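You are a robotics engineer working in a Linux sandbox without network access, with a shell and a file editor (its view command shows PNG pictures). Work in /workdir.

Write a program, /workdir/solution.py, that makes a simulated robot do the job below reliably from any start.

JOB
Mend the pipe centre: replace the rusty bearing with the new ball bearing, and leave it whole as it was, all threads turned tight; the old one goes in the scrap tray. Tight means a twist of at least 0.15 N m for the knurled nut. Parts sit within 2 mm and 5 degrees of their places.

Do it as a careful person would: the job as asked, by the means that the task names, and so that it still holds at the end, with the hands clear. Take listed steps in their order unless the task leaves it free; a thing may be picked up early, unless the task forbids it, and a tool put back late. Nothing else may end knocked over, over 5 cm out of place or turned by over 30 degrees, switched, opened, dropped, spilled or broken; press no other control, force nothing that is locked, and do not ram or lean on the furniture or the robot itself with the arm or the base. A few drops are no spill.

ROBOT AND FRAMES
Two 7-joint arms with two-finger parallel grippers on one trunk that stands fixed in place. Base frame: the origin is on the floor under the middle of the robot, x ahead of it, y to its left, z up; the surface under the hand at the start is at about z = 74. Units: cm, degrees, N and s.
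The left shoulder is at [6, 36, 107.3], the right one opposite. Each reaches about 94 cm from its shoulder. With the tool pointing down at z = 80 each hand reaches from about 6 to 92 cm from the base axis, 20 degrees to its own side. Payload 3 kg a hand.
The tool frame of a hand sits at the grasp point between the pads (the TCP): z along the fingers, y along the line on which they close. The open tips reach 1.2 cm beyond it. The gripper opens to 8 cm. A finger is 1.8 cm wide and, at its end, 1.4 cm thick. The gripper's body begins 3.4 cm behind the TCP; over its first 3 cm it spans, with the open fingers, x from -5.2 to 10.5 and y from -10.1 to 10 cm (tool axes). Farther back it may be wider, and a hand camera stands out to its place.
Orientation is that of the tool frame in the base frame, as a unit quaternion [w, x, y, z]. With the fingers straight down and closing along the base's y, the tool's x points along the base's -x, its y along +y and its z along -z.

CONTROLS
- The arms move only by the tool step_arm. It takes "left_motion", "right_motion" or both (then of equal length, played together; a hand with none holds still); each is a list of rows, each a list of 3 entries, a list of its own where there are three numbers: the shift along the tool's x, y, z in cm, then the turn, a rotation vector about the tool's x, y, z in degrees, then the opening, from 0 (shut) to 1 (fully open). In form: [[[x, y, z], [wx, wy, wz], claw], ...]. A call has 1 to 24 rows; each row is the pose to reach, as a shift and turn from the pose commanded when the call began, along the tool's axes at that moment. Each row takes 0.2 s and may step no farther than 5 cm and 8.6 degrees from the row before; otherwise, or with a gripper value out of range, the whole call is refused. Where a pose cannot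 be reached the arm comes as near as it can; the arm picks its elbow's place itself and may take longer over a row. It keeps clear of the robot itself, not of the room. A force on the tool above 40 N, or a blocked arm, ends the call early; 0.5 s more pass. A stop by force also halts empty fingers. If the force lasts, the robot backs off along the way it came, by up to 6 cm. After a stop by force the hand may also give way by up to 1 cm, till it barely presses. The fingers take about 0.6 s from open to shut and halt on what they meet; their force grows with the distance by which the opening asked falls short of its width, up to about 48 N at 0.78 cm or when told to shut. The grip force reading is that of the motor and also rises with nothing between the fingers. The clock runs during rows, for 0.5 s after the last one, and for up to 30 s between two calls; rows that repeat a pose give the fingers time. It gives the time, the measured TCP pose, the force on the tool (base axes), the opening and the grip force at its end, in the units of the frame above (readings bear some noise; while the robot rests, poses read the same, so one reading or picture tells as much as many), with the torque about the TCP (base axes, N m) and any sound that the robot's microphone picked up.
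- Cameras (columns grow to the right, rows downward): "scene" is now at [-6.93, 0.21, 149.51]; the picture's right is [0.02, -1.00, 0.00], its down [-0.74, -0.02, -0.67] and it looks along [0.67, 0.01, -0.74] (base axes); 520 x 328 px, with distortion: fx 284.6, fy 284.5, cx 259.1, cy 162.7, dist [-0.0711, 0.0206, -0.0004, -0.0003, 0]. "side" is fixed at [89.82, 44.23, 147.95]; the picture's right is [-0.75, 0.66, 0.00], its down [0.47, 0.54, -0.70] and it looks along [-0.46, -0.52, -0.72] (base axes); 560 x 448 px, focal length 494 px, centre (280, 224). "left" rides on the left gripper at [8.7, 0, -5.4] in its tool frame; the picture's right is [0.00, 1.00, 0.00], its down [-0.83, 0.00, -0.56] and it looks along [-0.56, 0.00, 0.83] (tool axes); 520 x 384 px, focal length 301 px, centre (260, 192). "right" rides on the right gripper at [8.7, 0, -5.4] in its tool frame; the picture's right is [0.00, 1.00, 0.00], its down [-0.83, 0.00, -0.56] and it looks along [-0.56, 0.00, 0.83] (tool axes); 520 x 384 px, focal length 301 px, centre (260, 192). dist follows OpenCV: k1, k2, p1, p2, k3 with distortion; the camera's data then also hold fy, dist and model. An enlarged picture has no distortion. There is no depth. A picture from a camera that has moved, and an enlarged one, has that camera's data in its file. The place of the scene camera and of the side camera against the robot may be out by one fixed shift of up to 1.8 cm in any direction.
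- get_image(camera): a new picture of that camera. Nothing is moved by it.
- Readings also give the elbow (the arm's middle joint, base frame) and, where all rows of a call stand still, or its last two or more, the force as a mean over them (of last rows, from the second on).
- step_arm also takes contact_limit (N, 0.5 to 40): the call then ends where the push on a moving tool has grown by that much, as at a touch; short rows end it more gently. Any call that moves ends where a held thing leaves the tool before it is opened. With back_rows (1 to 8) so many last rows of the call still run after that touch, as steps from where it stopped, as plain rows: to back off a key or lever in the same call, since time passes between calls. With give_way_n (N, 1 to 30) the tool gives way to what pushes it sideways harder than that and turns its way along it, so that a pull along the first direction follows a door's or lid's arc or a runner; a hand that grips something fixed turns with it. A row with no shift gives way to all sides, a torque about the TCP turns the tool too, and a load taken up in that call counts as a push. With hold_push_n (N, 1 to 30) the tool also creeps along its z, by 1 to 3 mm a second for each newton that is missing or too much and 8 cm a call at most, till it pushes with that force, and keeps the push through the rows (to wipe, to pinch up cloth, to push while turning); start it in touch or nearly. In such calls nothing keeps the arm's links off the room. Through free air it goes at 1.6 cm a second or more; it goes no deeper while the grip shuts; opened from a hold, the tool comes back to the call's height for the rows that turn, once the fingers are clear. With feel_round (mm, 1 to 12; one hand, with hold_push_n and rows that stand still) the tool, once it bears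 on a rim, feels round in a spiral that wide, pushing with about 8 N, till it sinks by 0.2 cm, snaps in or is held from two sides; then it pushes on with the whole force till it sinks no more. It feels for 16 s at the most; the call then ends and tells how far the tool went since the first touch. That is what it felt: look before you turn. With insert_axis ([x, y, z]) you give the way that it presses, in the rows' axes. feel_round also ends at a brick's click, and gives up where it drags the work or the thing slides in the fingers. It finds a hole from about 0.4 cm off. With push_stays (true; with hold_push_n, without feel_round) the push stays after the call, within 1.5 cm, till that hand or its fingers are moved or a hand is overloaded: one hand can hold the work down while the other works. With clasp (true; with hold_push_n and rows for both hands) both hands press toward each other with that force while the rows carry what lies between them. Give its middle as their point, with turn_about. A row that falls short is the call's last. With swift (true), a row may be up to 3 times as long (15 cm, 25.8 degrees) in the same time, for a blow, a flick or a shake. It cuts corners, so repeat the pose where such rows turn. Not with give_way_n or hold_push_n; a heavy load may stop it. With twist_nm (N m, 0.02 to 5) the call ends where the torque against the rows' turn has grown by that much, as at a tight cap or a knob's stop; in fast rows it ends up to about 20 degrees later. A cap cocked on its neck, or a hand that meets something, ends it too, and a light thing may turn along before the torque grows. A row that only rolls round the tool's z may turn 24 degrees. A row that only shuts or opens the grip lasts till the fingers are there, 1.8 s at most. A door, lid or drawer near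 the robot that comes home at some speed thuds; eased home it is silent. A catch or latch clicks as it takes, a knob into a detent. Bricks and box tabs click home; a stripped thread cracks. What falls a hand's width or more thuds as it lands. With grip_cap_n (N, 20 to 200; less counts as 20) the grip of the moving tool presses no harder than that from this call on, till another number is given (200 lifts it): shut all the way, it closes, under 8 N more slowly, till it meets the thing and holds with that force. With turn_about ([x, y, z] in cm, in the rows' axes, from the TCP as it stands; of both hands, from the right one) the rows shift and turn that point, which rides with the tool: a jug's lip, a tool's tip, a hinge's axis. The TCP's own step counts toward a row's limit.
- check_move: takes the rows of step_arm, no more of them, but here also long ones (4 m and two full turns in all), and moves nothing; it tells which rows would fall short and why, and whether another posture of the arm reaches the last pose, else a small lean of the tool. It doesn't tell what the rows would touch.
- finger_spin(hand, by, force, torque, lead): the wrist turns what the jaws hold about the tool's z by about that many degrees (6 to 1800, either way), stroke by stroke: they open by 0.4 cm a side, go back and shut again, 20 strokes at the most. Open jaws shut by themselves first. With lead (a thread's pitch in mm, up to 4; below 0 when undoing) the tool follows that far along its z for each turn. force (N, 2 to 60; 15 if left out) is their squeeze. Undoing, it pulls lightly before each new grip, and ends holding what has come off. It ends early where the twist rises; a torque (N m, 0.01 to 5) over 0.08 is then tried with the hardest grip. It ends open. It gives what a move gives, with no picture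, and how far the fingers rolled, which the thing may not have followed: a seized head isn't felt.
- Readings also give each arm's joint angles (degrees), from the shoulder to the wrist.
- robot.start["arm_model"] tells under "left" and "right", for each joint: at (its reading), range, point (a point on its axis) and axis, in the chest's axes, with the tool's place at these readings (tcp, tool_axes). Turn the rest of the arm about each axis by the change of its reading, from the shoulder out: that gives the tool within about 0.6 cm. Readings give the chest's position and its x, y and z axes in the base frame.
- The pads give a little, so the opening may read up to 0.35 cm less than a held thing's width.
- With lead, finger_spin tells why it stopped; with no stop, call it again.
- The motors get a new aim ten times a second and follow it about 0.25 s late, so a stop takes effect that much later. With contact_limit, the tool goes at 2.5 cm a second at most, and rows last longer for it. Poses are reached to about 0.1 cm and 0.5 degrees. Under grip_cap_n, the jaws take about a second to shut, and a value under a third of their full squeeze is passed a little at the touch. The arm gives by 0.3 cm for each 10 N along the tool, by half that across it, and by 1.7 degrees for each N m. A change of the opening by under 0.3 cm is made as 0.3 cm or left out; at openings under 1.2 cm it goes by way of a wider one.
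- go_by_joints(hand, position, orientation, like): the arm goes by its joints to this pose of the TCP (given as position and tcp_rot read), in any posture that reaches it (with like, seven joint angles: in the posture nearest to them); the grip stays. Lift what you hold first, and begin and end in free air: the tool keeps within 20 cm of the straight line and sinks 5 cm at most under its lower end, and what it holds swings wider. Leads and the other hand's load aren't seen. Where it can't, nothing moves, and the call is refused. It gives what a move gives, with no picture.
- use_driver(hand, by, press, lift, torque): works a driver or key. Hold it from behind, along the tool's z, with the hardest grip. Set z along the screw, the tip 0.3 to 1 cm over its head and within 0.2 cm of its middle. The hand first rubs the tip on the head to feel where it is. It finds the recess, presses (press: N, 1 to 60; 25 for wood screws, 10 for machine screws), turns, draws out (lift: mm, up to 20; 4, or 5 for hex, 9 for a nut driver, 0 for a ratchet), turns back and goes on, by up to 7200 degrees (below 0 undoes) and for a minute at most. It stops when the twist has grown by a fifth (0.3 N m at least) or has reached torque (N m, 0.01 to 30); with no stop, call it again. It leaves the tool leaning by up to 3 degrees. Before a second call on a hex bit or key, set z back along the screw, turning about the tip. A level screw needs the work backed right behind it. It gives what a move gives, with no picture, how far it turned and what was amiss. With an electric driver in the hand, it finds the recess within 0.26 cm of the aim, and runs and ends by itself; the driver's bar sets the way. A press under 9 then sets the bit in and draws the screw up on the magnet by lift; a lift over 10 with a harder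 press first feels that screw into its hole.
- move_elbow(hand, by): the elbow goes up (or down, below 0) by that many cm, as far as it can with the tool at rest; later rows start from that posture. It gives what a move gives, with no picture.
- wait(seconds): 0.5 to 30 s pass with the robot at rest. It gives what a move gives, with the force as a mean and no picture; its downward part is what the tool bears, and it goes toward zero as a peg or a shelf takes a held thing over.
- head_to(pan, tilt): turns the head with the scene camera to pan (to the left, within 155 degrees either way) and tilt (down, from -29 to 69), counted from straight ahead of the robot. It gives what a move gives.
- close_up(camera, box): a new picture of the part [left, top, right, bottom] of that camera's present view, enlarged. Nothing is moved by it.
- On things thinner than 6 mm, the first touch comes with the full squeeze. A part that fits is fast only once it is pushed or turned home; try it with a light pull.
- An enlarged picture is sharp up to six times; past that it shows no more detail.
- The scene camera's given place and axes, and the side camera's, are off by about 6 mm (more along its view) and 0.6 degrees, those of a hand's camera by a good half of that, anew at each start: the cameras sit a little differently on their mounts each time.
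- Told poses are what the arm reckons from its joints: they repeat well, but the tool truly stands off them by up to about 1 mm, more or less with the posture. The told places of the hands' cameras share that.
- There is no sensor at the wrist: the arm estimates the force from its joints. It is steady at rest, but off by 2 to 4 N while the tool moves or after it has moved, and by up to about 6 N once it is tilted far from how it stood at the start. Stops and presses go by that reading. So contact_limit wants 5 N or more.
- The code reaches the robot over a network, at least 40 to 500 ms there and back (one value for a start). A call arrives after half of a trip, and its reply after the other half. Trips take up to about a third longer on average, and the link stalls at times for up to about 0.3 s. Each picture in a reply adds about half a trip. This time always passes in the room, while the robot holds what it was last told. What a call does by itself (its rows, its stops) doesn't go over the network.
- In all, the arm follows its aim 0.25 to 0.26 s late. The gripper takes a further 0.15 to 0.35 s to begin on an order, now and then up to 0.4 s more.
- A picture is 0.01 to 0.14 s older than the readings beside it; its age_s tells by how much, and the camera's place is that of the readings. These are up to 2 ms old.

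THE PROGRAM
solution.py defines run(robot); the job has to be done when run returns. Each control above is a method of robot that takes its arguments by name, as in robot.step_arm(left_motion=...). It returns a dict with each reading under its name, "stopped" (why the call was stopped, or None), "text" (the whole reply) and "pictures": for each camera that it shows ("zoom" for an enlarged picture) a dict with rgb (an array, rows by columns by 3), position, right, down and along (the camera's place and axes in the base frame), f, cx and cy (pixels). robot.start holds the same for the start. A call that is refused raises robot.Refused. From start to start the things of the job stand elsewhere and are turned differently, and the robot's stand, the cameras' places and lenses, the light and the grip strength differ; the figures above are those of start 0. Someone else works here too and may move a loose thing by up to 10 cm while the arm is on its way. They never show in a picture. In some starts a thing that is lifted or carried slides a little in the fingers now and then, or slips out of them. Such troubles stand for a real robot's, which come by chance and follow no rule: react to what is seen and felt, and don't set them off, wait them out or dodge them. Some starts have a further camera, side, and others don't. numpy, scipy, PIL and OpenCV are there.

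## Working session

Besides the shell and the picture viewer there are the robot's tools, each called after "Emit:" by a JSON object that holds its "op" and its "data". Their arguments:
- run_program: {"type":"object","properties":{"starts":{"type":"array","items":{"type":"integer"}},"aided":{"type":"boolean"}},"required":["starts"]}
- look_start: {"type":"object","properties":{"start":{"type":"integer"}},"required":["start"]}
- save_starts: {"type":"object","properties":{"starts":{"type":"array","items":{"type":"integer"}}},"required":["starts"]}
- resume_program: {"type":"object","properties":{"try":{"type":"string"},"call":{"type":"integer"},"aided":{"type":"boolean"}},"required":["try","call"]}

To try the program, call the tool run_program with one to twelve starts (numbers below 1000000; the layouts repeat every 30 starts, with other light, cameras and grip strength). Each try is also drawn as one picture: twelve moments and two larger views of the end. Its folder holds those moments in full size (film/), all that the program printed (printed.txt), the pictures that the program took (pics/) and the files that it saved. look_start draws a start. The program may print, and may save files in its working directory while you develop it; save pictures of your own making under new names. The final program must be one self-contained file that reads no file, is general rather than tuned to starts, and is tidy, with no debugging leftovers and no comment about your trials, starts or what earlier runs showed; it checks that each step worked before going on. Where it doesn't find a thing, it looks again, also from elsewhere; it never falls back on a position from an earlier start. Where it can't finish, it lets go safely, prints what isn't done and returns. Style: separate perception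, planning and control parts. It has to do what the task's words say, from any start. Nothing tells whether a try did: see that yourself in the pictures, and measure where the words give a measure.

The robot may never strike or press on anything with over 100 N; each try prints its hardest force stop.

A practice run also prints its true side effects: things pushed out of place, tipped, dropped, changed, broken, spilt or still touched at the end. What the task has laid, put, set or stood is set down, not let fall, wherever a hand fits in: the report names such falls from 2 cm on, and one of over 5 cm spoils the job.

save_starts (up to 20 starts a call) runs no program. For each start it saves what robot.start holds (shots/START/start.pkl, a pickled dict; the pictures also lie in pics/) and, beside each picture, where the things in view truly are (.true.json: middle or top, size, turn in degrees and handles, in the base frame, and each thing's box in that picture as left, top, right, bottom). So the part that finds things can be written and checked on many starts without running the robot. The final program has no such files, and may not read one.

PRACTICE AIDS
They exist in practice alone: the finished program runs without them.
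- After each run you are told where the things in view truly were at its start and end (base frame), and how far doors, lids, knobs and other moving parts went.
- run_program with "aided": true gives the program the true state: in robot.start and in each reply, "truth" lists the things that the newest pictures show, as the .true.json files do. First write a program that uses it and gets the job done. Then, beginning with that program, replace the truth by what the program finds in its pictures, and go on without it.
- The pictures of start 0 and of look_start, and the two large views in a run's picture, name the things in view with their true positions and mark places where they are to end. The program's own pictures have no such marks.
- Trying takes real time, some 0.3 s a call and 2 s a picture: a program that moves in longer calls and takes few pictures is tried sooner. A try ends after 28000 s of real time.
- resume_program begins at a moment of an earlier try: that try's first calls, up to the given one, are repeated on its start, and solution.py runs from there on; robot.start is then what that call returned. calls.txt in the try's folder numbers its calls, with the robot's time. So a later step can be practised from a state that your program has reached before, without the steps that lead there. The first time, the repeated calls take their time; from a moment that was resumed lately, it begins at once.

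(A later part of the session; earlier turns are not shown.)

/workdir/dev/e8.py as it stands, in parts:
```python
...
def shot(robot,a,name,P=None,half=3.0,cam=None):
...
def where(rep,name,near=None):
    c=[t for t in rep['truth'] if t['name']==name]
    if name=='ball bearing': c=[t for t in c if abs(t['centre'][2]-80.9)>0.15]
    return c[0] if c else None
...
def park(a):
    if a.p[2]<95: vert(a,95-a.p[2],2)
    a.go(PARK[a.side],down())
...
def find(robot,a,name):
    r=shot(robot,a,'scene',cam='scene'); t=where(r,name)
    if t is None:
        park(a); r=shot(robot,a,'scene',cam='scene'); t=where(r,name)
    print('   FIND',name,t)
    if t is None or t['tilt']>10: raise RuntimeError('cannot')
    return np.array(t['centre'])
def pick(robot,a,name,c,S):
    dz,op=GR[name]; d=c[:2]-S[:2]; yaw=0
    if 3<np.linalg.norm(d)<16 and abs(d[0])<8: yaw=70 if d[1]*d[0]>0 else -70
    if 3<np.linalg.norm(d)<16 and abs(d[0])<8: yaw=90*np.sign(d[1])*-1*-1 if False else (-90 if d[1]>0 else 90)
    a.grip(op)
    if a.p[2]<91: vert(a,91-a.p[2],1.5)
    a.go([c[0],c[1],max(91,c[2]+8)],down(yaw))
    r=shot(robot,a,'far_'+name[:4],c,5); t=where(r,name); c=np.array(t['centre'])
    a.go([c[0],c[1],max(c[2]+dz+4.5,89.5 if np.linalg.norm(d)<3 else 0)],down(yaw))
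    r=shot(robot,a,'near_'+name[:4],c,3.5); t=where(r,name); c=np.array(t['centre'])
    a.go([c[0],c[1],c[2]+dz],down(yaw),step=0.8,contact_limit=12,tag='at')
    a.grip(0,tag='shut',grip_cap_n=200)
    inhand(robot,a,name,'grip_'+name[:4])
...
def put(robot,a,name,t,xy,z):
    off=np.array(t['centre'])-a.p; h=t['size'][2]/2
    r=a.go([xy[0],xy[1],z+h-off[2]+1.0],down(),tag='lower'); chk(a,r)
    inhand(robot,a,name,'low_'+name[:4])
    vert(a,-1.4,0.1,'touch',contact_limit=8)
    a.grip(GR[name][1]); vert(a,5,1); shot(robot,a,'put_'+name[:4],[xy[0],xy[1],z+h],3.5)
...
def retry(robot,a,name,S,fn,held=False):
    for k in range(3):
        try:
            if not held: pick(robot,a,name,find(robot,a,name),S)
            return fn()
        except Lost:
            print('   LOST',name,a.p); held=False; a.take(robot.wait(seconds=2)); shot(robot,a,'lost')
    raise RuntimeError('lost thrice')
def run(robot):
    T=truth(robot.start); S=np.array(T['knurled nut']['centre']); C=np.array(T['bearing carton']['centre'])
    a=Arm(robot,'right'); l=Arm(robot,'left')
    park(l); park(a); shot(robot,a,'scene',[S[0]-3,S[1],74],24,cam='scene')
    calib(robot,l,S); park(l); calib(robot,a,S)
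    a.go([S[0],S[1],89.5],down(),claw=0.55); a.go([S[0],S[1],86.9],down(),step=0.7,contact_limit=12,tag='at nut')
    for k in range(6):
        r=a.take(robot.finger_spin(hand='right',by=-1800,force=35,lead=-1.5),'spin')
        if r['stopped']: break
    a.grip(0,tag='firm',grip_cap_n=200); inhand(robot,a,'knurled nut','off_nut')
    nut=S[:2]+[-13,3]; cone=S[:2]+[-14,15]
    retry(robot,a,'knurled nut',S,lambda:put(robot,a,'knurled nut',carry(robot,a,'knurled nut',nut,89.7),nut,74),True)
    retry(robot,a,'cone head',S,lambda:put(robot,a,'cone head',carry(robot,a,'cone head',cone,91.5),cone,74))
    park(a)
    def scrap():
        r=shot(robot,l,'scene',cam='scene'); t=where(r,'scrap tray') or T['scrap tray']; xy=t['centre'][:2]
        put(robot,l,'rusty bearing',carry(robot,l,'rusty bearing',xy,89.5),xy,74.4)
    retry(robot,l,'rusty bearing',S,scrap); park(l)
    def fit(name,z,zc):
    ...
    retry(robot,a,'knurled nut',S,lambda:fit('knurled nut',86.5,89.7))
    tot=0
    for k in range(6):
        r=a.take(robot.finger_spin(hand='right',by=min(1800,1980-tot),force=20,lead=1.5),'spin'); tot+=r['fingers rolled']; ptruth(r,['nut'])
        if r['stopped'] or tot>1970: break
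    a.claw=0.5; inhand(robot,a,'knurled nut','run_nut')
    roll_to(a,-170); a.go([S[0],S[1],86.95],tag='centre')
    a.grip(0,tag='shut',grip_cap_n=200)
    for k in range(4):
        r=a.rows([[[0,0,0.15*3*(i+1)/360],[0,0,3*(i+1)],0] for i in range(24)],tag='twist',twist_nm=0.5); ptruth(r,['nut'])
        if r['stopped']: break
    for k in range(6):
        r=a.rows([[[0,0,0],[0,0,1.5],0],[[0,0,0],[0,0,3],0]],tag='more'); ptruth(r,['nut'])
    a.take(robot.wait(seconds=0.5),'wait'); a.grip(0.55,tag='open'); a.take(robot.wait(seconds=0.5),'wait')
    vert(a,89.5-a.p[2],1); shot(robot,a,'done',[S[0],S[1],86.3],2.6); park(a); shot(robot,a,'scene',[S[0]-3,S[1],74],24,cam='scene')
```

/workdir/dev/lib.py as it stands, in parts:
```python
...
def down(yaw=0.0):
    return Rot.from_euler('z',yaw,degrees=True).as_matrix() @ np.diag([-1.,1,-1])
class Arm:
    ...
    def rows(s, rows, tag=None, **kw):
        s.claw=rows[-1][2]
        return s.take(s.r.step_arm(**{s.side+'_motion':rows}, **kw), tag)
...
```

View /tmp/m.png

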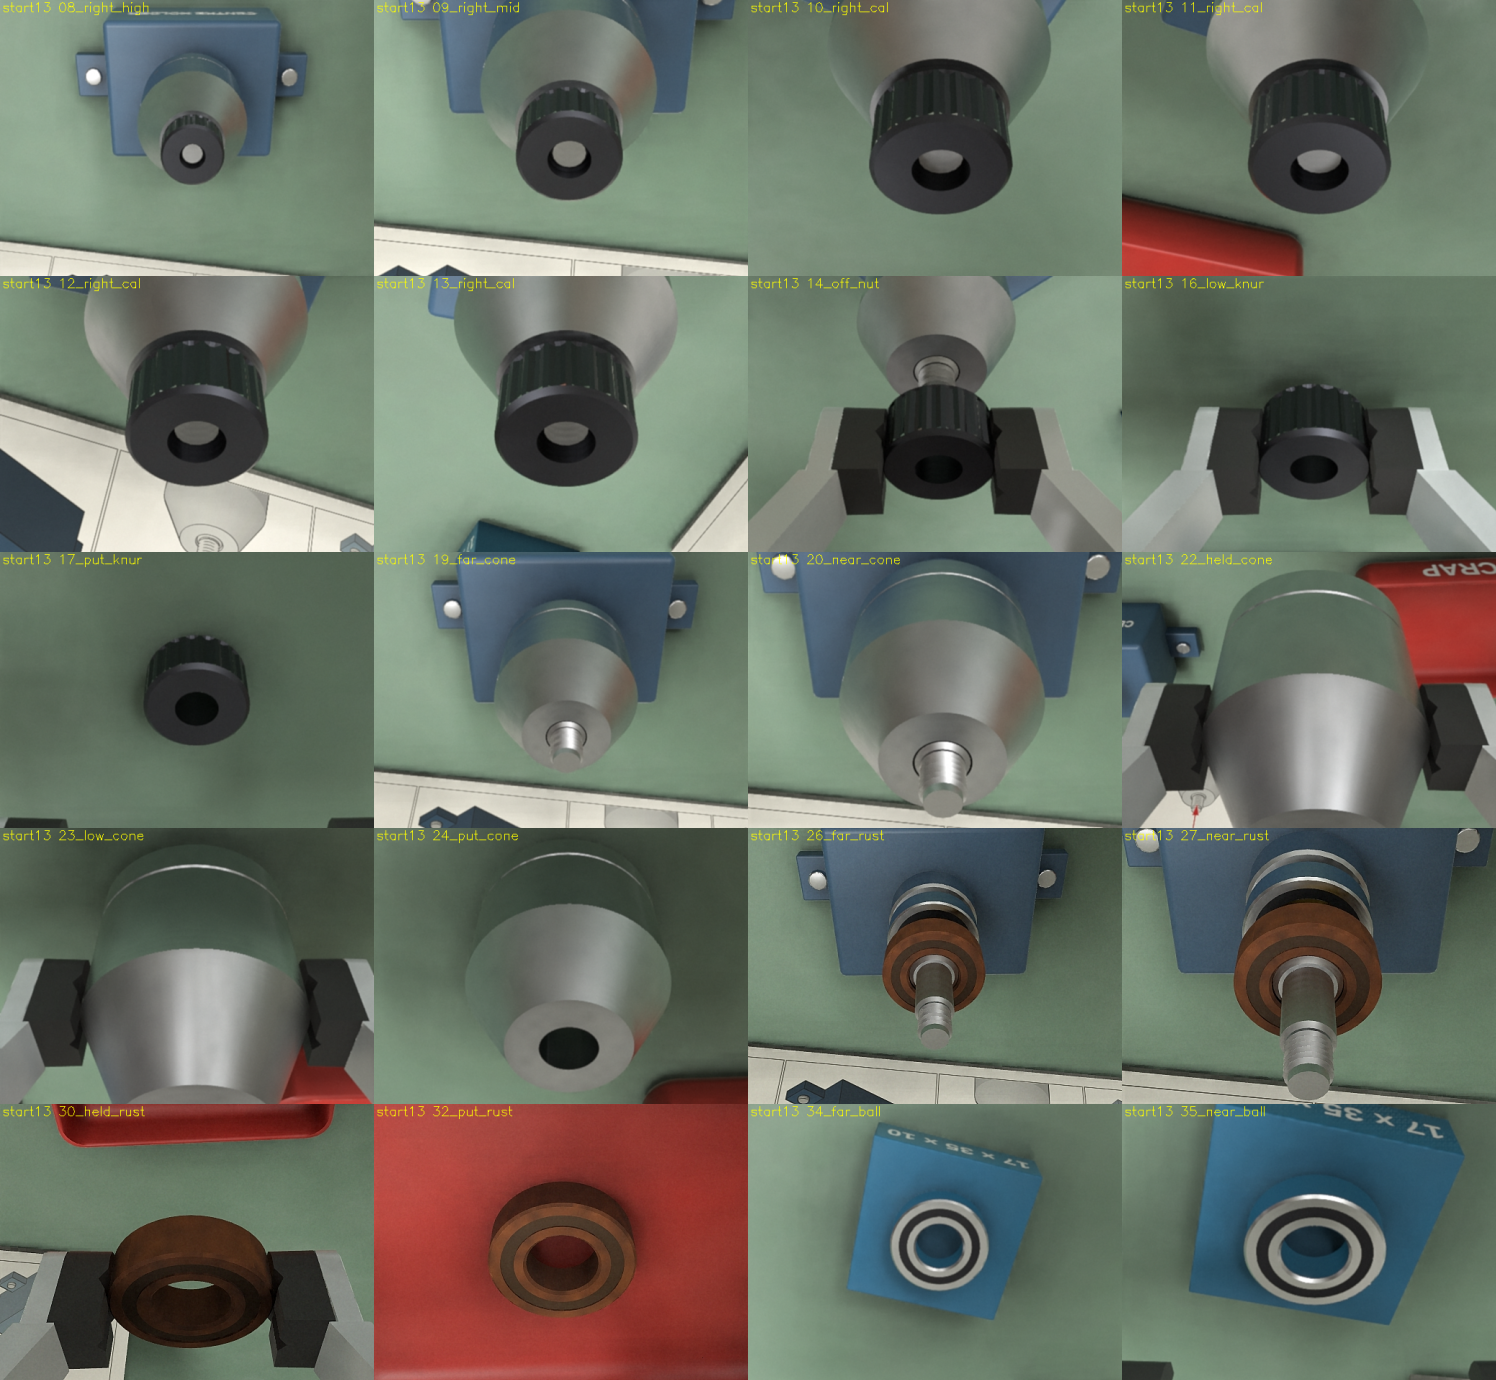

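```bash
cd /workdir; python3 - <<'EOF'
s=open('dev/e8.py').read()
s=s.replace("""    r=shot(robot,a,'scene',cam='scene'); t=where(r,name)
    if t is None:""","""    park(a); r=shot(robot,a,'scene',[SS[0][0]-3,SS[0][1],74],24,cam='scene'); t=where(r,name)
    if t is None:""")
s=s.replace("SEQ=[0]","SEQ=[0]; SS=[]")
s=s.replace("    a=Arm(robot,'right'); l=Arm(robot,'left')\n","    a=Arm(robot,'right'); l=Arm(robot,'left'); SS.append(S)\n")
s=s.replace("t=where(r,name); c=np.array(t['centre'])","t=where(r,name); print('   SEEN',t and t['centre']); c=np.array(t['centre']) if t else c")
s=s.replace("down(),tag='lower')","down(),tag='lower',step=0.5,contact_limit=15)")
s=s.replace("if 3<np.linalg.norm(d)<16 and abs(d[0])<8: yaw=90","if 3<np.linalg.norm(d)<12.3 and abs(d[0])<8: yaw=90")
s=s.replace("    if 3<np.linalg.norm(d)<16 and abs(d[0])<8: yaw=70 if d[1]*d[0]>0 else -70\n","")
s=s.replace("cone=S[:2]+[-14,15]","cone=S[:2]+[-15,15]")
s=s.replace("    for k in range(6):\n        r=a.rows([[[0,0,0],[0,0,1.5],0]","    for k in range(3):\n        r=a.rows([[[0,0,0],[0,0,1.5],0]")
s=s.replace("    for k in range(4):\n        r=a.rows([[[0,0,0.15","    for k in range(3):\n        r=a.rows([[[0,0,0.15")
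open('dev/e8.py','w').write(s)
EOF
cat dev/lib.py dev/e8.py > solution.py; python3 -m py_compile solution.py
```

```text
(no output)
```

Emit:
{"op": "run_program", "data": {"starts": [3,4,5,6,7,8,9,10,11,12,14,31], "aided": true}}

```text
start 3: the program ran to its end; ended at 625 s after 234 calls; force stops 0; side effects: none; picture: runs/012_start3/film.png
truly, at the start (base frame, cm): ball bearing middle [58.8, -15.4, 76.5], turned -69.0 degrees; cone head middle [57.0, 5.0, 82.8], turned -90.0 degrees; knurled nut middle [57.0, 5.0, 86.3], turned -90.0 degrees; scrap top [55.0, 30.0, 74.4], turned -87.0 degrees; scrap tray middle [55.0, 30.0, 75.4], turned -87.0 degrees; bearing carton middle [58.8, -15.4, 75.0], turned -75.0 degrees; leaflet middle [86.4, 12.9, 87.3], turned -76.0 degrees
truly, at the end (base frame, cm): ball bearing middle [57.0, 5.0, 83.1], turned -68.0 degrees; cone head middle [57.0, 5.0, 82.8], turned -90.0 degrees; knurled nut middle [57.0, 5.0, 86.3], turned 84.0 degrees; rusty bearing middle [55.0, 30.0, 74.9], turned -96.0 degrees; scrap top [55.0, 30.0, 74.4], turned -87.0 degrees; scrap tray middle [55.0, 30.0, 75.4], turned -87.0 degrees; bearing carton middle [58.8, -15.4, 75.0], turned -75.0 degrees
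1 ] 
   SHORT 0.030000000000001137
[spin] t=496.8 p=[57.04  4.96 87.64] rv=[  1.02   0.13 -90.4 ] w=3.91 g=0.0 F=[-0.9 -0.4  0.1] T=[-0.06 -0.14  0.02] 
      ['fingers rolled: 990.0', 'strokes: 7']
   T knurled nut [57.0, 5.0, 86.8] 174.0 0 [86.1, 87.5]
[spin] t=560.9 p=[57.03  4.96 87.39] rv=[  1.15  -0.51 -91.13] w=4.01 g=0.0 F=[-1.   0.5 -0.7] T=[-0.08 -0.03  0.02] 
      ['fingers rolled: 900.0', 'strokes: 6']
   T knurled nut [57.0, 5.0, 86.4] -11.0 0 [85.7, 87.1]
[spin] t=583.1 p=[57.01  4.95 87.31] rv=[  0.96  -1.08 -61.08] w=3.89 g=0.1 F=[-0.7 -0.8  0.5] T=[0.05 0.   0.09] 
      ['fingers rolled: 90.0', 'strokes: 2']
   T knurled nut [57.0, 5.0, 86.4] -102.0 0 [85.7, 87.1]
   INHAND run_nut knurled nut (array([ 0.06, -0.01,  0.91]), 0) w 3.89
[centre] t=589.5 p=[57.02  4.94 87.  ] rv=[   1.81   -0.   -142.54] w=3.89 g=0.1 F=[-1.1  0.5 -0.4] T=[-0.1   0.06  0.09] 
[shut] t=591.4 p=[57.03  4.93 86.99] rv=[   1.81   -0.   -142.54] w=2.47 g=34.8 F=[-1.6 -2.1 -0.3] T=[-0.11  0.08  0.1 ] 
[twist] t=596.9 p=[57.04  4.92 86.97] rv=[ -1.37  -0.31 145.81] w=2.47 g=35.0 F=[-1.5 -3.   0.8] T=[-0.35  0.02  0.01] 
   T knurled nut [57.0, 5.0, 86.3] -172.0 0 [85.6, 87.0]
[twist] t=602.7 p=[57.04  4.93 86.91] rv=[-0.37 -1.11 73.49] w=2.47 g=34.9 F=[-0.3 -3.6  1. ] T=[0.21 0.24 0.06] 
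   T knurled nut [57.0, 5.0, 86.3] 117.0 0 [85.6, 87.0]
[twist] t=610.9 p=[57.04  4.93 86.92] rv=[ 0.11 -1.15  7.34] w=2.47 g=35.4 F=[-1.2 -2.2  0.3] T=[ 0.   -0.04  0.07] 
      ['stopped in row 23 (right hand): the torque grew by the amount asked; the commanded pose is now the measured one']
   T knurled nut [57.0, 5.0, 86.3] 84.0 0 [85.6, 87.0]
[more] t=612.0 p=[57.05  4.93 86.92] rv=[ 0.11 -1.26  5.27] w=2.47 g=34.9 F=[-0.6 -1.4 -0.2] T=[ 0.09 -0.1   0.54] 
   T knurled nut [57.0, 5.0, 86.3] 84.0 0 [85.6, 87.0]
[more] t=613.0 p=[57.04  4.94 86.92] rv=[ 0.   -1.37  2.41] w=2.47 g=35.4 F=[-0.1 -1.3 -0.3] T=[ 0.12 -0.07  0.37] 
   T knurled nut [57.0, 5.0, 86.3] 84.0 0 [85.6, 87.0]
[more] t=614.0 p=[57.03  4.93 86.92] rv=[ 0.34 -1.26 -0.8 ] w=2.5 g=34.9 F=[-0.2 -1.  -0.5] T=[0.04 0.02 0.26] 
   T knurled nut [57.0, 5.0, 86.3] 84.0 0 [85.6, 87.0]
[wait] t=615.1 p=[57.03  4.93 86.92] rv=[ 0.34 -1.26 -0.8 ] w=2.5 g=35.0 F=[-0.2 -1.2 -0.4] T=[0.04 0.01 0.22] 
[open] t=616.1 p=[57.03  4.93 86.92] rv=[ 0.23 -1.26 -1.26] w=4.39 g=0.1 F=[-0.4 -0.9 -0.4] T=[ 0.02 -0.09 -0.07] 
[wait] t=617.3 p=[57.03  4.93 86.92] rv=[ 0.23 -1.26 -1.26] w=4.39 g=0.1 F=[-0.4 -0.9 -0.4] T=[ 0.   -0.07 -0.08]

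start 4: the program ran to its end; ended at 682 s after 252 calls; force stops 0; side effects: none; picture: runs/012_start4/film.png
truly, at the start (base frame, cm): ball bearing middle [57.8, -17.8, 76.5], turned -73.0 degrees; cone head middle [57.0, -5.0, 82.8], turned -90.0 degrees; knurled nut middle [57.0, -5.0, 86.3], turned -90.0 degrees; scrap top [55.0, 20.0, 74.4], turned -87.0 degrees; leaflet middle [78.4, -15.6, 87.3], turned -78.0 degrees; bearing carton middle [57.8, -17.8, 75.0], turned -79.0 degrees; scrap tray middle [55.0, 20.0, 75.4], turned -87.0 degrees
truly, at the end (base frame, cm): ball bearing middle [57.0, -5.0, 83.1], turned -75.0 degrees; cone head middle [57.1, -5.0, 82.8], turned -84.0 degrees; knurled nut middle [57.0, -5.0, 86.3], turned 75.0 degrees; rusty bearing middle [55.0, 20.0, 74.9], turned -83.0 degrees; scrap top [55.0, 20.0, 74.4], turned -87.0 degrees; scrap tray middle [55.0, 20.0, 75.4], turned -87.0 degrees; bearing carton middle [57.8, -17.8, 75.0], turned -79.0 degrees
0625
[spin] t=555.7 p=[56.96 -4.98 87.58] rv=[ -0.52   1.04 -99.98] w=3.89 g=0.0 F=[ 0.4  0.5 -1.2] T=[-0.06  0.   -0.16] 
      ['fingers rolled: 1000.0', 'strokes: 7']
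   T knurled nut [57.0, -5.0, 86.8] 155.0 0 [86.1, 87.5]
[spin] t=619.2 p=[56.98 -4.97 87.21] rv=[   0.26    0.92 -100.71] w=3.89 g=0.1 F=[-0.3  0.4  0.1] T=[-0.12 -0.06  0.07] 
      ['fingers rolled: 900.0', 'strokes: 6']
   T knurled nut [57.0, -5.0, 86.4] -25.0 0 [85.7, 87.1]
[spin] t=641.0 p=[57.01 -5.06 87.18] rv=[  0.72   0.72 -60.67] w=3.89 g=0.0 F=[ 1.2 -0.1  0.4] T=[-0.12  0.06 -0.03] 
      ['fingers rolled: 80.0', 'strokes: 2']
   T knurled nut [57.0, -5.0, 86.4] -105.0 0 [85.7, 87.1]
   INHAND run_nut knurled nut (array([0.04, 0.02, 0.78]), 0) w 3.89
[centre] t=647.0 p=[56.98 -4.95 86.96] rv=[  -0.      1.42 -153.64] w=3.89 g=0.1 F=[0.9 0.3 0.4] T=[-0.01 -0.06  0.03] 
[shut] t=648.4 p=[57.01 -4.99 86.98] rv=[  -0.      1.26 -153.65] w=2.45 g=43.5 F=[ 1.4 -0.2  0.7] T=[-0.13 -0.02  0.04] 
[twist] t=654.0 p=[56.99 -5.02 86.96] rv=[  0.58  -1.17 134.35] w=2.45 g=43.3 F=[-0.8  0.5 -0.6] T=[-0.01 -0.16 -0.1 ] 
   T knurled nut [57.0, -5.0, 86.3] -178.0 0 [85.6, 87.0]
[twist] t=660.8 p=[56.94 -5.02 86.94] rv=[ 0.72 -0.36 62.67] w=2.45 g=42.9 F=[-1.6 -0.3  2.4] T=[ 0.04 -0.25 -0.04] 
   T knurled nut [57.0, -5.0, 86.3] 109.0 0 [85.6, 87.0]
[twist] t=666.9 p=[56.99 -4.99 86.94] rv=[ 0.69  0.23 -1.83] w=2.45 g=43.1 F=[-0.3  0.   0.4] T=[-0.06 -0.05  0.03] 
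      ['stopped in row 23 (right hand): the torque grew by the amount asked; the commanded pose is now the measured one']
   T knurled nut [57.0, -5.0, 86.3] 75.0 0 [85.6, 87.0]
[more] t=668.2 p=[56.99 -4.99 86.95] rv=[ 0.69  0.11 -3.78] w=2.45 g=43.2 F=[ 0.5 -0.1 -0.6] T=[-0.18 -0.1   0.66] 
   T knurled nut [57.0, -5.0, 86.3] 75.0 0 [85.6, 87.0]
[more] t=669.4 p=[57.   -4.99 86.96] rv=[ 0.92 -0.11 -6.88] w=2.48 g=42.9 F=[0.9 0.2 0.4] T=[-0.18 -0.07  0.53] 
   T knurled nut [57.0, -5.0, 86.3] 75.0 0 [85.6, 87.0]
[more] t=670.5 p=[56.98 -4.99 86.96] rv=[  0.69   0.11 -10.1 ] w=2.48 g=43.1 F=[ 2.5  0.8 -1.2] T=[-0.11  0.12  0.45] 
   T knurled nut [57.0, -5.0, 86.3] 75.0 0 [85.6, 87.0]
[wait] t=671.8 p=[56.98 -4.99 86.96] rv=[  0.8    0.11 -10.21] w=2.48 g=42.9 F=[ 1.9  0.6 -1.1] T=[-0.05  0.08  0.39] 
[open] t=673.1 p=[56.98 -4.99 86.97] rv=[  0.8    0.11 -10.67] w=4.39 g=0.1 F=[ 1.1  0.8 -1.6] T=[-0.07  0.06  0.12] 
[wait] t=674.4 p=[56.98 -4.99 86.97] rv=[  0.8    0.11 -10.67] w=4.39 g=0.1 F=[ 1.2  0.7 -1.6] T=[-0.05  0.06  0.1 ]

start 5: the program ran to its end; ended at 645 s after 234 calls; force stops 0; side effects: none; picture: runs/012_start5/film.png
truly, at the start (base frame, cm): ball bearing middle [55.9, -24.7, 76.5], turned -123.0 degrees; cone head middle [57.0, -10.0, 82.8], turned -90.0 degrees; knurled nut middle [57.0, -10.0, 86.3], turned -90.0 degrees; scrap top [55.0, 15.0, 74.4], turned -87.0 degrees; leaflet middle [84.3, -6.3, 87.3], turned -97.0 degrees; scrap tray middle [55.0, 15.0, 75.4], turned -87.0 degrees; bearing carton middle [55.9, -24.7, 75.0], turned -129.0 degrees
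truly, at the end (base frame, cm): ball bearing middle [57.0, -10.0, 83.1], turned -123.0 degrees; cone head middle [57.0, -10.0, 82.8], turned -90.0 degrees; knurled nut middle [57.0, -10.0, 86.3], turned 78.0 degrees; rusty bearing middle [55.1, 15.0, 74.9], turned -90.0 degrees; scrap top [55.0, 15.0, 74.4], turned -87.0 degrees; bearing carton middle [55.9, -24.7, 75.0], turned -129.0 degrees; scrap tray middle [55.0, 15.0, 75.4], turned -87.0 degrees
00000625
[spin] t=520.9 p=[56.96 -9.98 87.39] rv=[  -0.54    0.54 -110.78] w=3.9 g=0.1 F=[ 0.2  0.9 -1.7] T=[-0.02  0.01  0.09] 
      ['fingers rolled: 1010.0', 'strokes: 7']
   T knurled nut [57.0, -10.0, 86.8] 144.0 0 [86.1, 87.5]
[spin] t=584.1 p=[56.99 -9.94 87.12] rv=[  -0.      0.81 -111.09] w=3.88 g=0.0 F=[-0.6  0.6 -0.7] T=[ 0.03 -0.21 -0.09] 
      ['fingers rolled: 900.0', 'strokes: 6']
   T knurled nut [57.0, -10.0, 86.4] -36.0 0 [85.7, 87.1]
[spin] t=605.6 p=[56.97 -9.95 87.07] rv=[  0.36   0.6  -61.08] w=3.88 g=0.0 F=[ 0.1  0.9 -1.2] T=[-0.11 -0.01  0.  ] 
      ['fingers rolled: 70.0', 'strokes: 2']
   T knurled nut [57.0, -10.0, 86.4] -106.0 0 [85.7, 87.1]
   INHAND run_nut knurled nut (array([-0.07,  0.  ,  0.67]), 0) w 3.88
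[centre] t=611.4 p=[57.   -9.96 86.97] rv=[  -0.49    0.99 -162.86] w=3.88 g=0.1 F=[0.4 1.  0.6] T=[-0.02  0.02  0.1 ] 
[shut] t=612.6 p=[57.01 -9.98 86.97] rv=[  -0.49    0.99 -162.86] w=2.51 g=40.3 F=[0.4 0.3 0.6] T=[-0.07 -0.04  0.08] 
[twist] t=618.1 p=[ 56.99 -10.    86.95] rv=[  0.56  -0.71 125.33] w=2.51 g=39.8 F=[-0.1  0.   0.5] T=[ 0.06 -0.03 -0.01] 
   T knurled nut [57.0, -10.0, 86.3] -178.0 0 [85.6, 87.0]
[twist] t=623.6 p=[ 56.96 -10.    86.93] rv=[ 0.71  0.12 53.33] w=2.51 g=40.0 F=[-1.7  0.3  0.5] T=[ 0.07 -0.29 -0.02] 
   T knurled nut [57.0, -10.0, 86.3] 110.0 0 [85.6, 87.0]
[twist] t=631.2 p=[56.99 -9.98 86.94] rv=[0.23 0.23 1.26] w=2.45 g=39.6 F=[0.8 0.5 1.5] T=[ 0.06 -0.05 -0.04] 
      ['stopped in row 19 (right hand): the torque grew by the amount asked; the commanded pose is now the measured one']
   T knurled nut [57.0, -10.0, 86.3] 78.0 0 [85.6, 87.0]
[more] t=632.3 p=[56.98 -9.98 86.95] rv=[ 0.23  0.23 -1.03] w=2.45 g=39.7 F=[0.4 1.3 1.1] T=[ 0.03 -0.03  0.58] 
   T knurled nut [57.0, -10.0, 86.3] 78.0 0 [85.6, 87.0]
[more] t=633.4 p=[56.97 -9.97 86.95] rv=[ 0.    0.11 -3.67] w=2.47 g=39.7 F=[0.  1.1 1. ] T=[-0.18 -0.13  0.46] 
   T knurled nut [57.0, -10.0, 86.3] 78.0 0 [85.6, 87.0]
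[more] t=634.5 p=[56.97 -9.98 86.96] rv=[ 0.34  0.11 -6.88] w=2.51 g=39.9 F=[-0.2  1.5  0.4] T=[-0.1  -0.07  0.35] 
   T knurled nut [57.0, -10.0, 86.3] 78.0 0 [85.6, 87.0]
[wait] t=635.7 p=[56.97 -9.98 86.96] rv=[ 0.34  0.11 -6.88] w=2.51 g=40.0 F=[-0.7  1.6  0.5] T=[-0.07 -0.07  0.33] 
[open] t=637.0 p=[56.97 -9.97 86.96] rv=[ 0.34  0.11 -7.91] w=4.41 g=0.0 F=[-0.3  1.7  0.3] T=[-0.11 -0.14 -0.06] 
[wait] t=638.2 p=[56.97 -9.98 86.96] rv=[ 0.34  0.11 -7.91] w=4.41 g=0.1 F=[-0.3  1.7  0.3] T=[-0.1  -0.14 -0.07]

start 6: the program ran to its end; ended at 644 s after 253 calls; force stops 0; side effects: none; picture: runs/012_start6/film.png
truly, at the start (base frame, cm): ball bearing middle [58.6, -14.1, 76.5], turned -102.0 degrees; cone head middle [62.0, 5.0, 82.8], turned -90.0 degrees; knurled nut middle [62.0, 5.0, 86.3], turned -90.0 degrees; scrap top [60.0, 30.0, 74.4], turned -87.0 degrees; scrap tray middle [60.0, 30.0, 75.4], turned -87.0 degrees; bearing carton middle [58.6, -14.1, 75.0], turned -108.0 degrees
truly, at the end (base frame, cm): ball bearing middle [62.0, 5.0, 83.1], turned -102.0 degrees; cone head middle [62.0, 5.0, 82.8], turned -91.0 degrees; knurled nut middle [62.0, 5.0, 86.3], turned -166.0 degrees; rusty bearing middle [60.0, 30.1, 74.9], turned -91.0 degrees; scrap top [60.0, 30.0, 74.4], turned -87.0 degrees; scrap tray middle [60.0, 30.0, 75.4], turned -87.0 degrees; bearing carton middle [58.6, -14.1, 75.0], turned -108.0 degrees
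-0.05000000000001137
[spin] t=522.1 p=[61.92  5.1  87.33] rv=[ -0.13   0.89 -90.4 ] w=3.89 g=0.1 F=[-0.4  0.5 -0.8] T=[-0.09  0.02 -0.16] 
      ['fingers rolled: 990.0', 'strokes: 7']
   T knurled nut [62.0, 5.0, 86.8] -75.0 0 [86.1, 87.5]
[spin] t=585.0 p=[61.9   5.03 86.93] rv=[  0.51   0.51 -90.65] w=3.89 g=0.0 F=[-0.9 -0.3 -0.4] T=[ 0.06 -0.1  -0.18] 
      ['fingers rolled: 900.0', 'strokes: 6']
   T knurled nut [62.0, 5.0, 86.4] 105.0 0 [85.7, 87.1]
[spin] t=606.8 p=[61.92  5.02 86.91] rv=[  0.72   0.12 -60.67] w=3.89 g=0.1 F=[-0.4 -0.7 -0.6] T=[ 0.06  0.07 -0.31] 
      ['fingers rolled: 90.0', 'strokes: 2']
   T knurled nut [62.0, 5.0, 86.4] 14.0 0 [85.7, 87.1]
   INHAND run_nut knurled nut (array([-0.06,  0.06,  0.51]), 0) w 3.89
[centre] t=612.1 p=[61.99  5.01 86.99] rv=[   0.15    1.21 -143.63] w=3.89 g=0.0 F=[-0.9 -0.7 -0.5] T=[ 0.17 -0.06 -0.15] 
[shut] t=613.1 p=[61.96  5.08 87.  ] rv=[   0.15    1.21 -143.63] w=2.48 g=40.1 F=[-2.   3.2 -0.9] T=[ 0.03 -0.05 -0.13] 
[twist] t=618.5 p=[61.95  5.03 86.96] rv=[  0.15  -0.91 144.47] w=2.48 g=40.4 F=[-5.6 -2.7 -0.8] T=[ 0.1  -0.15 -0.13] 
   T knurled nut [62.0, 5.0, 86.3] -57.0 0 [85.6, 87.0]
[twist] t=623.9 p=[61.89  5.   86.93] rv=[ 0.49 -0.74 72.18] w=2.46 g=39.9 F=[-5.4 -0.8  1.1] T=[-0.01 -0.06 -0.18] 
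   T knurled nut [62.0, 5.0, 86.3] -128.0 0 [85.6, 87.0]
[twist] t=629.5 p=[61.99  5.07 86.94] rv=[ 0.92 -0.23 26.01] w=2.46 g=39.7 F=[-0.7  1.1 -1.4] T=[ 0.08  0.14 -0.13] 
      ['stopped in row 17 (right hand): the torque grew by the amount asked; the commanded pose is now the measured one']
   T knurled nut [62.0, 5.0, 86.3] -166.0 0 [85.6, 87.0]
[more] t=630.5 p=[61.99  5.07 86.94] rv=[ 0.69 -0.35 23.9 ] w=2.46 g=39.3 F=[-1.3  1.3 -0.1] T=[-0.01 -0.07  0.42] 
   T knurled nut [62.0, 5.0, 86.3] -166.0 0 [85.6, 87.0]
[more] t=631.5 p=[61.98  5.06 86.94] rv=[ 0.81  0.   20.51] w=2.48 g=40.1 F=[-1.9 -0.8  0.4] T=[ 0.14  0.03 -0.03] 
   T knurled nut [62.0, 5.0, 86.3] -166.0 0 [85.6, 87.0]
[more] t=632.5 p=[61.99  5.06 86.94] rv=[ 0.69 -0.23 17.95] w=2.51 g=40.5 F=[-0.8 -0.3 -2.2] T=[0.08 0.01 0.08] 
   T knurled nut [62.0, 5.0, 86.3] -166.0 0 [85.6, 87.0]
[wait] t=633.6 p=[61.99  5.06 86.94] rv=[ 0.69 -0.23 17.83] w=2.51 g=39.5 F=[-0.8 -0.5 -2. ] T=[0.08 0.01 0.06] 
[open] t=634.8 p=[61.99  5.06 86.94] rv=[ 0.69 -0.23 16.79] w=4.39 g=0.1 F=[-1.2  0.1 -2.4] T=[ 0.06  0.02 -0.24] 
[wait] t=635.9 p=[61.98  5.06 86.94] rv=[ 0.69 -0.23 16.79] w=4.39 g=0.0 F=[-1.1  0.1 -2.4] T=[ 0.06  0.02 -0.24]

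start 7: the program ran to its end; ended at 616 s after 234 calls; force stops 0; side effects: none; picture: runs/012_start7/film.png
truly, at the start (base frame, cm): ball bearing middle [60.6, -20.9, 76.5], turned -102.0 degrees; cone head middle [62.0, 0.0, 82.8], turned -90.0 degrees; knurled nut middle [62.0, 0.0, 86.3], turned -90.0 degrees; scrap top [60.0, 25.0, 74.4], turned -87.0 degrees; bearing carton middle [60.6, -20.9, 75.0], turned -108.0 degrees; scrap tray middle [60.0, 25.0, 75.4], turned -87.0 degrees; lid middle [97.0, -50.0, 89.3], turned -90.0 degrees; leaflet middle [91.0, 1.7, 87.3], turned -81.0 degrees
truly, at the end (base frame, cm): ball bearing middle [62.0, 0.0, 83.1], turned -102.0 degrees; cone head middle [62.0, 0.0, 82.8], turned -90.0 degrees; knurled nut middle [62.0, 0.0, 86.3], turned 74.0 degrees; rusty bearing middle [59.9, 25.1, 74.9], turned -96.0 degrees; scrap top [60.0, 25.0, 74.4], turned -87.0 degrees; scrap tray middle [60.0, 25.0, 75.4], turned -87.0 degrees; bearing carton middle [60.7, -20.9, 75.0], turned -109.0 degrees
 T=[-0.34  0.03  0.07] 
   SHORT 0.0
[spin] t=495.5 p=[61.98  0.03 87.57] rv=[ -0.25   0.25 -90.65] w=3.9 g=0.2 F=[-1.4  0.3 -1.2] T=[-0.07 -0.01  0.03] 
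      ['fingers rolled: 990.0', 'strokes: 7']
   T knurled nut [62.0, 0.0, 86.8] 164.0 0 [86.1, 87.5]
[spin] t=558.4 p=[61.98 -0.   87.16] rv=[  0.64   0.13 -90.97] w=3.88 g=0.0 F=[0.3 1.3 0.2] T=[-0.38  0.23  0.15] 
      ['fingers rolled: 900.0', 'strokes: 6']
   T knurled nut [62.0, 0.0, 86.4] -16.0 0 [85.7, 87.1]
[spin] t=580.6 p=[61.98 -0.01 87.12] rv=[  0.6   -0.12 -60.92] w=3.88 g=0.1 F=[ 0.4  1.9 -0.3] T=[-0.05  0.01  0.04] 
      ['fingers rolled: 90.0', 'strokes: 2']
   T knurled nut [62.0, 0.0, 86.4] -105.0 0 [85.7, 87.1]
   INHAND run_nut knurled nut (array([-0.  ,  0.02,  0.72]), 0) w 3.88
[centre] t=585.9 p=[61.99  0.03 86.86] rv=[   0.61    0.76 -145.19] w=3.88 g=0.1 F=[1.  0.8 0.3] T=[-0.26  0.25  0.21] 
[shut] t=587.1 p=[62.01 -0.01 86.87] rv=[   0.61    0.76 -145.19] w=2.48 g=42.7 F=[0.9 0.9 0.1] T=[-0.29  0.2   0.13] 
[twist] t=592.5 p=[62.03 -0.05 86.84] rv=[ -0.45  -0.75 142.8 ] w=2.48 g=42.8 F=[ 0.2 -0.3 -1. ] T=[0.   0.03 0.06] 
   T knurled nut [62.0, 0.0, 86.3] -175.0 0 [85.6, 87.0]
[twist] t=597.9 p=[61.98 -0.06 86.82] rv=[ 0.12 -0.73 71.03] w=2.45 g=42.5 F=[-2.4 -4.   0.6] T=[-0.03 -0.11 -0.1 ] 
   T knurled nut [62.0, 0.0, 86.3] 114.0 0 [85.6, 87.0]
[twist] t=602.8 p=[61.98 -0.03 86.83] rv=[ 0.12 -0.47 33.61] w=2.45 g=42.9 F=[-0.6 -0.4  1.1] T=[-0.16  0.   -0.15] 
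      ['stopped in row 14 (right hand): the torque grew by the amount asked; the commanded pose is now the measured one']
   T knurled nut [62.0, 0.0, 86.3] 79.0 0 [85.6, 87.0]
[more] t=603.8 p=[61.98 -0.03 86.83] rv=[ 0.12 -0.46 31.32] w=2.45 g=42.8 F=[ 0.   0.1 -0.1] T=[-0.1   0.05  0.24] 
   T knurled nut [62.0, 0.0, 86.3] 76.0 0 [85.6, 87.0]
[more] t=604.8 p=[61.97 -0.04 86.83] rv=[ 0.   -0.46 28.24] w=2.45 g=42.3 F=[0.3 1.1 0. ] T=[-0.11  0.14  0.34] 
   T knurled nut [62.0, 0.0, 86.3] 74.0 0 [85.6, 87.0]
[more] t=605.8 p=[61.97 -0.04 86.83] rv=[ 0.   -0.46 25.88] w=2.48 g=42.8 F=[-0.7  0.9  0.3] T=[-0.24 -0.14  0.41] 
   T knurled nut [62.0, 0.0, 86.3] 74.0 0 [85.6, 87.0]
[wait] t=606.9 p=[61.98 -0.04 86.83] rv=[ 0.   -0.46 25.88] w=2.45 g=43.2 F=[-0.8  0.9  0.4] T=[-0.23 -0.14  0.46] 
[open] t=608.1 p=[61.97 -0.03 86.83] rv=[ 0.   -0.46 24.96] w=4.35 g=0.0 F=[-0.9  1.1  0.5] T=[-0.14 -0.16 -0.03] 
[wait] t=609.2 p=[61.98 -0.04 86.83] rv=[ 0.   -0.46 24.96] w=4.35 g=0.0 F=[-0.9  1.1  0.5] T=[-0.15 -0.17 -0.03]

start 8: the program ran to its end; ended at 631 s after 234 calls; force stops 0; side effects: none; picture: runs/012_start8/film.png
truly, at the start (base frame, cm): ball bearing middle [58.7, -14.2, 76.5], turned -107.0 degrees; cone head middle [57.0, 5.0, 82.8], turned -90.0 degrees; knurled nut middle [57.0, 5.0, 86.3], turned -90.0 degrees; scrap top [55.0, 30.0, 74.4], turned -87.0 degrees; leaflet middle [83.4, -8.0, 87.3], turned -99.0 degrees; bearing carton middle [58.7, -14.2, 75.0], turned -113.0 degrees; scrap tray middle [55.0, 30.0, 75.4], turned -87.0 degrees
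truly, at the end (base frame, cm): ball bearing middle [57.0, 5.0, 83.1], turned -108.0 degrees; cone head middle [57.0, 5.0, 82.8], turned -90.0 degrees; knurled nut middle [57.0, 5.0, 86.3], turned 87.0 degrees; rusty bearing middle [55.0, 30.0, 74.9], turned -90.0 degrees; scrap top [55.0, 30.0, 74.4], turned -87.0 degrees; scrap tray middle [55.0, 30.0, 75.4], turned -87.0 degrees; bearing carton middle [58.7, -14.1, 75.0], turned -113.0 degrees
ORT -0.010000000000005116
[spin] t=507.9 p=[57.    4.98 87.26] rv=[  0.76   0.38 -90.48] w=3.95 g=0.0 F=[-2.1  0.2  1.2] T=[ 0.03 -0.18 -0.07] 
      ['fingers rolled: 990.0', 'strokes: 7']
   T knurled nut [57.0, 5.0, 86.8] 179.0 0 [86.1, 87.5]
[spin] t=571.9 p=[56.97  4.95 86.91] rv=[  1.28   0.51 -91.13] w=4.06 g=0.2 F=[-0.6  0.1  0.2] T=[-0.01  0.13 -0.09] 
      ['fingers rolled: 900.0', 'strokes: 6']
   T knurled nut [57.0, 5.0, 86.4] -2.0 0 [85.7, 87.1]
[spin] t=593.4 p=[56.97  4.96 86.88] rv=[  1.44   0.24 -61.43] w=3.95 g=0.0 F=[-1.3  0.6 -0.7] T=[-0.14 -0.07 -0.03] 
      ['fingers rolled: 90.0', 'strokes: 2']
   T knurled nut [57.0, 5.0, 86.4] -92.0 0 [85.7, 87.1]
   INHAND run_nut knurled nut (array([0.01, 0.04, 0.48]), 0) w 3.95
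[centre] t=599.0 p=[57.06  4.97 86.94] rv=[   1.2     1.2  -142.07] w=3.95 g=0.0 F=[-2.2  0.1 -0.4] T=[-0.03 -0.16  0.01] 
[shut] t=600.3 p=[57.04  5.01 86.93] rv=[   1.2     1.2  -142.07] w=2.48 g=34.9 F=[-1.7  0.3 -0.6] T=[-0.03 -0.2  -0.02] 
[twist] t=605.8 p=[57.05  4.93 86.9 ] rv=[ -0.31  -1.37 145.92] w=2.48 g=34.8 F=[-1.4 -3.3  1.7] T=[ 0.11 -0.03 -0.14] 
   T knurled nut [57.0, 5.0, 86.3] -166.0 0 [85.6, 87.0]
[twist] t=611.2 p=[56.97  4.91 86.9 ] rv=[ 0.37 -1.35 73.64] w=2.48 g=35.1 F=[-4.4 -4.2  0.3] T=[-0.27 -0.04 -0.13] 
   T knurled nut [57.0, 5.0, 86.3] 121.0 0 [85.6, 87.0]
[twist] t=616.4 p=[56.99  4.96 86.91] rv=[ 0.93 -0.93 35.27] w=2.48 g=35.0 F=[-1.7 -0.8  0.5] T=[-0.19 -0.21 -0.15] 
      ['stopped in row 14 (right hand): the torque grew by the amount asked; the commanded pose is now the measured one']
   T knurled nut [57.0, 5.0, 86.3] 88.0 0 [85.6, 87.0]
[more] t=617.4 p=[56.99  4.95 86.91] rv=[ 0.81 -1.05 33.5 ] w=2.48 g=34.9 F=[-1.7  0.3  0.5] T=[-0.08 -0.27  0.23] 
   T knurled nut [57.0, 5.0, 86.3] 87.0 0 [85.6, 87.0]
[more] t=618.5 p=[56.99  4.95 86.93] rv=[ 0.7  -1.04 30.27] w=2.52 g=35.1 F=[-1.   0.5  0. ] T=[-0.15 -0.07  0.2 ] 
   T knurled nut [57.0, 5.0, 86.3] 87.0 0 [85.6, 87.0]
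[more] t=619.5 p=[57.    4.96 86.94] rv=[ 0.93 -0.69 27.29] w=2.52 g=35.9 F=[-1.3  1.   0.8] T=[-0.28 -0.13  0.19] 
   T knurled nut [57.0, 5.0, 86.3] 87.0 0 [85.6, 87.0]
[wait] t=620.7 p=[57.    4.96 86.94] rv=[ 0.93 -0.69 27.29] w=2.52 g=34.8 F=[-1.3  1.   0.4] T=[-0.23 -0.1   0.11] 
[open] t=622.0 p=[57.    4.96 86.94] rv=[ 0.92 -0.69 26.82] w=4.41 g=0.1 F=[-1.2  1.1  0.2] T=[-0.18 -0.06 -0.08] 
[wait] t=623.1 p=[57.    4.96 86.94] rv=[ 0.92 -0.69 26.82] w=4.41 g=0.0 F=[-1.5  1.2  0.5] T=[-0.19 -0.09 -0.09]

start 9: the program crashed; ended at 442 s after 210 calls; force stops 0; side effects: pc nut is still touched; picture: runs/012_start9/film.png
truly, at the start (base frame, cm): ball bearing middle [41.5, -21.1, 76.5], turned -69.0 degrees; cone head middle [57.0, -5.0, 82.8], turned -90.0 degrees; knurled nut middle [57.0, -5.0, 86.3], turned -90.0 degrees; scrap top [55.0, 20.0, 74.4], turned -87.0 degrees; scrap tray middle [55.0, 20.0, 75.4], turned -87.0 degrees; bearing carton middle [41.5, -21.1, 75.0], turned -75.0 degrees; leaflet middle [81.9, 7.1, 87.3], turned -102.0 degrees
truly, at the end (base frame, cm): ball bearing middle [57.0, -5.0, 83.1], turned -69.0 degrees; cone head middle [57.0, -5.0, 82.8], turned -90.0 degrees; knurled nut middle [41.5, -42.0, 104.9], turned -1.0 degrees; rusty bearing middle [54.9, 20.1, 74.9], turned -90.0 degrees; scrap top [55.0, 20.0, 74.4], turned -87.0 degrees; bearing carton middle [41.5, -21.1, 75.0], turned -75.0 degrees; scrap tray middle [55.0, 20.0, 75.4], turned -87.0 degrees
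 w=7.99 g=0.1 F=[-2.4 -0.8  0.3] T=[ 0.04 -0.23  0.13] 
[shut] t=389.3 p=[42.03  9.98 77.43] rv=[ 0.   -0.11  0.11] w=5.0 g=39.2 F=[-2.5 -1.9 -0.2] T=[ 0.16 -0.23  0.12] 
   INHAND grip_cone cone head (array([0.03, 0.02, 0.73]), 0) w 5.0
[lift] t=394.6 p=[42.09  9.96 91.46] rv=[-0.11 -0.11  0.11] w=5.0 g=38.8 F=[-1.1 -0.9 -3.6] T=[ 0.2  -0.22  0.13] 
[carry] t=396.8 p=[56.97 -5.01 91.51] rv=[ 0.    0.   -0.23] w=5.0 g=38.6 F=[-1.4 -2.3 -3.3] T=[ 0.29 -0.25  0.  ] 
   INHAND held_cone cone head (array([-0.03,  0.01,  0.81]), 0) w 5.0
[onto] t=398.5 p=[56.97 -4.98 90.4 ] rv=[ 0.   -0.11  0.34] w=5.0 g=39.1 F=[ 0.5 -2.4 -4.1] T=[ 0.33 -0.15  0.13] 
[down] t=401.1 p=[56.88 -4.97 87.39] rv=[ 0.   -0.11  0.34] w=5.0 g=38.7 F=[-1.2 -1.3 -3.7] T=[ 0.14 -0.24  0.22] 
[seat] t=406.0 p=[56.98 -5.   83.63] rv=[ 0.   -0.11  0.34] w=5.0 g=38.8 F=[ 0.4 -3.1  1.6] T=[0.21 0.05 0.17] 
   SHORT -0.030000000000015348
   FIND knurled nut {'name': 'knurled nut', 'centre': [43.9, -2.0, 74.7], 'size': [2.6, 2.6, 1.4], 'yaw': 85.0, 'tilt': 0, 'foot_top_z': [74.0, 75.4]}
   SEEN [43.9, -2.0, 74.7]
   SEEN [41.4, 2.9, 74.7]
[at] t=426.2 p=[41.42  2.83 75.29] rv=[ 0.   -0.11  0.34] w=4.77 g=0.1 F=[-0.7 -2.  -2. ] T=[ 0.29 -0.16  0.15] 
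[shut] t=428.1 p=[41.43  2.84 75.31] rv=[ 0.   -0.11  0.34] w=1.41 g=39.4 F=[-0.8 -1.9 -1.5] T=[ 0.26 -0.17  0.15] 
   INHAND grip_knur knurled nut (array([0.33, 0.06, 0.01]), 90) w 1.41
[lift] t=433.5 p=[41.47  2.86 89.63] rv=[ 0.   -0.11  0.34] w=1.41 g=39.3 F=[-1.5 -0.3 -3.1] T=[ 0.1  -0.28  0.09] 
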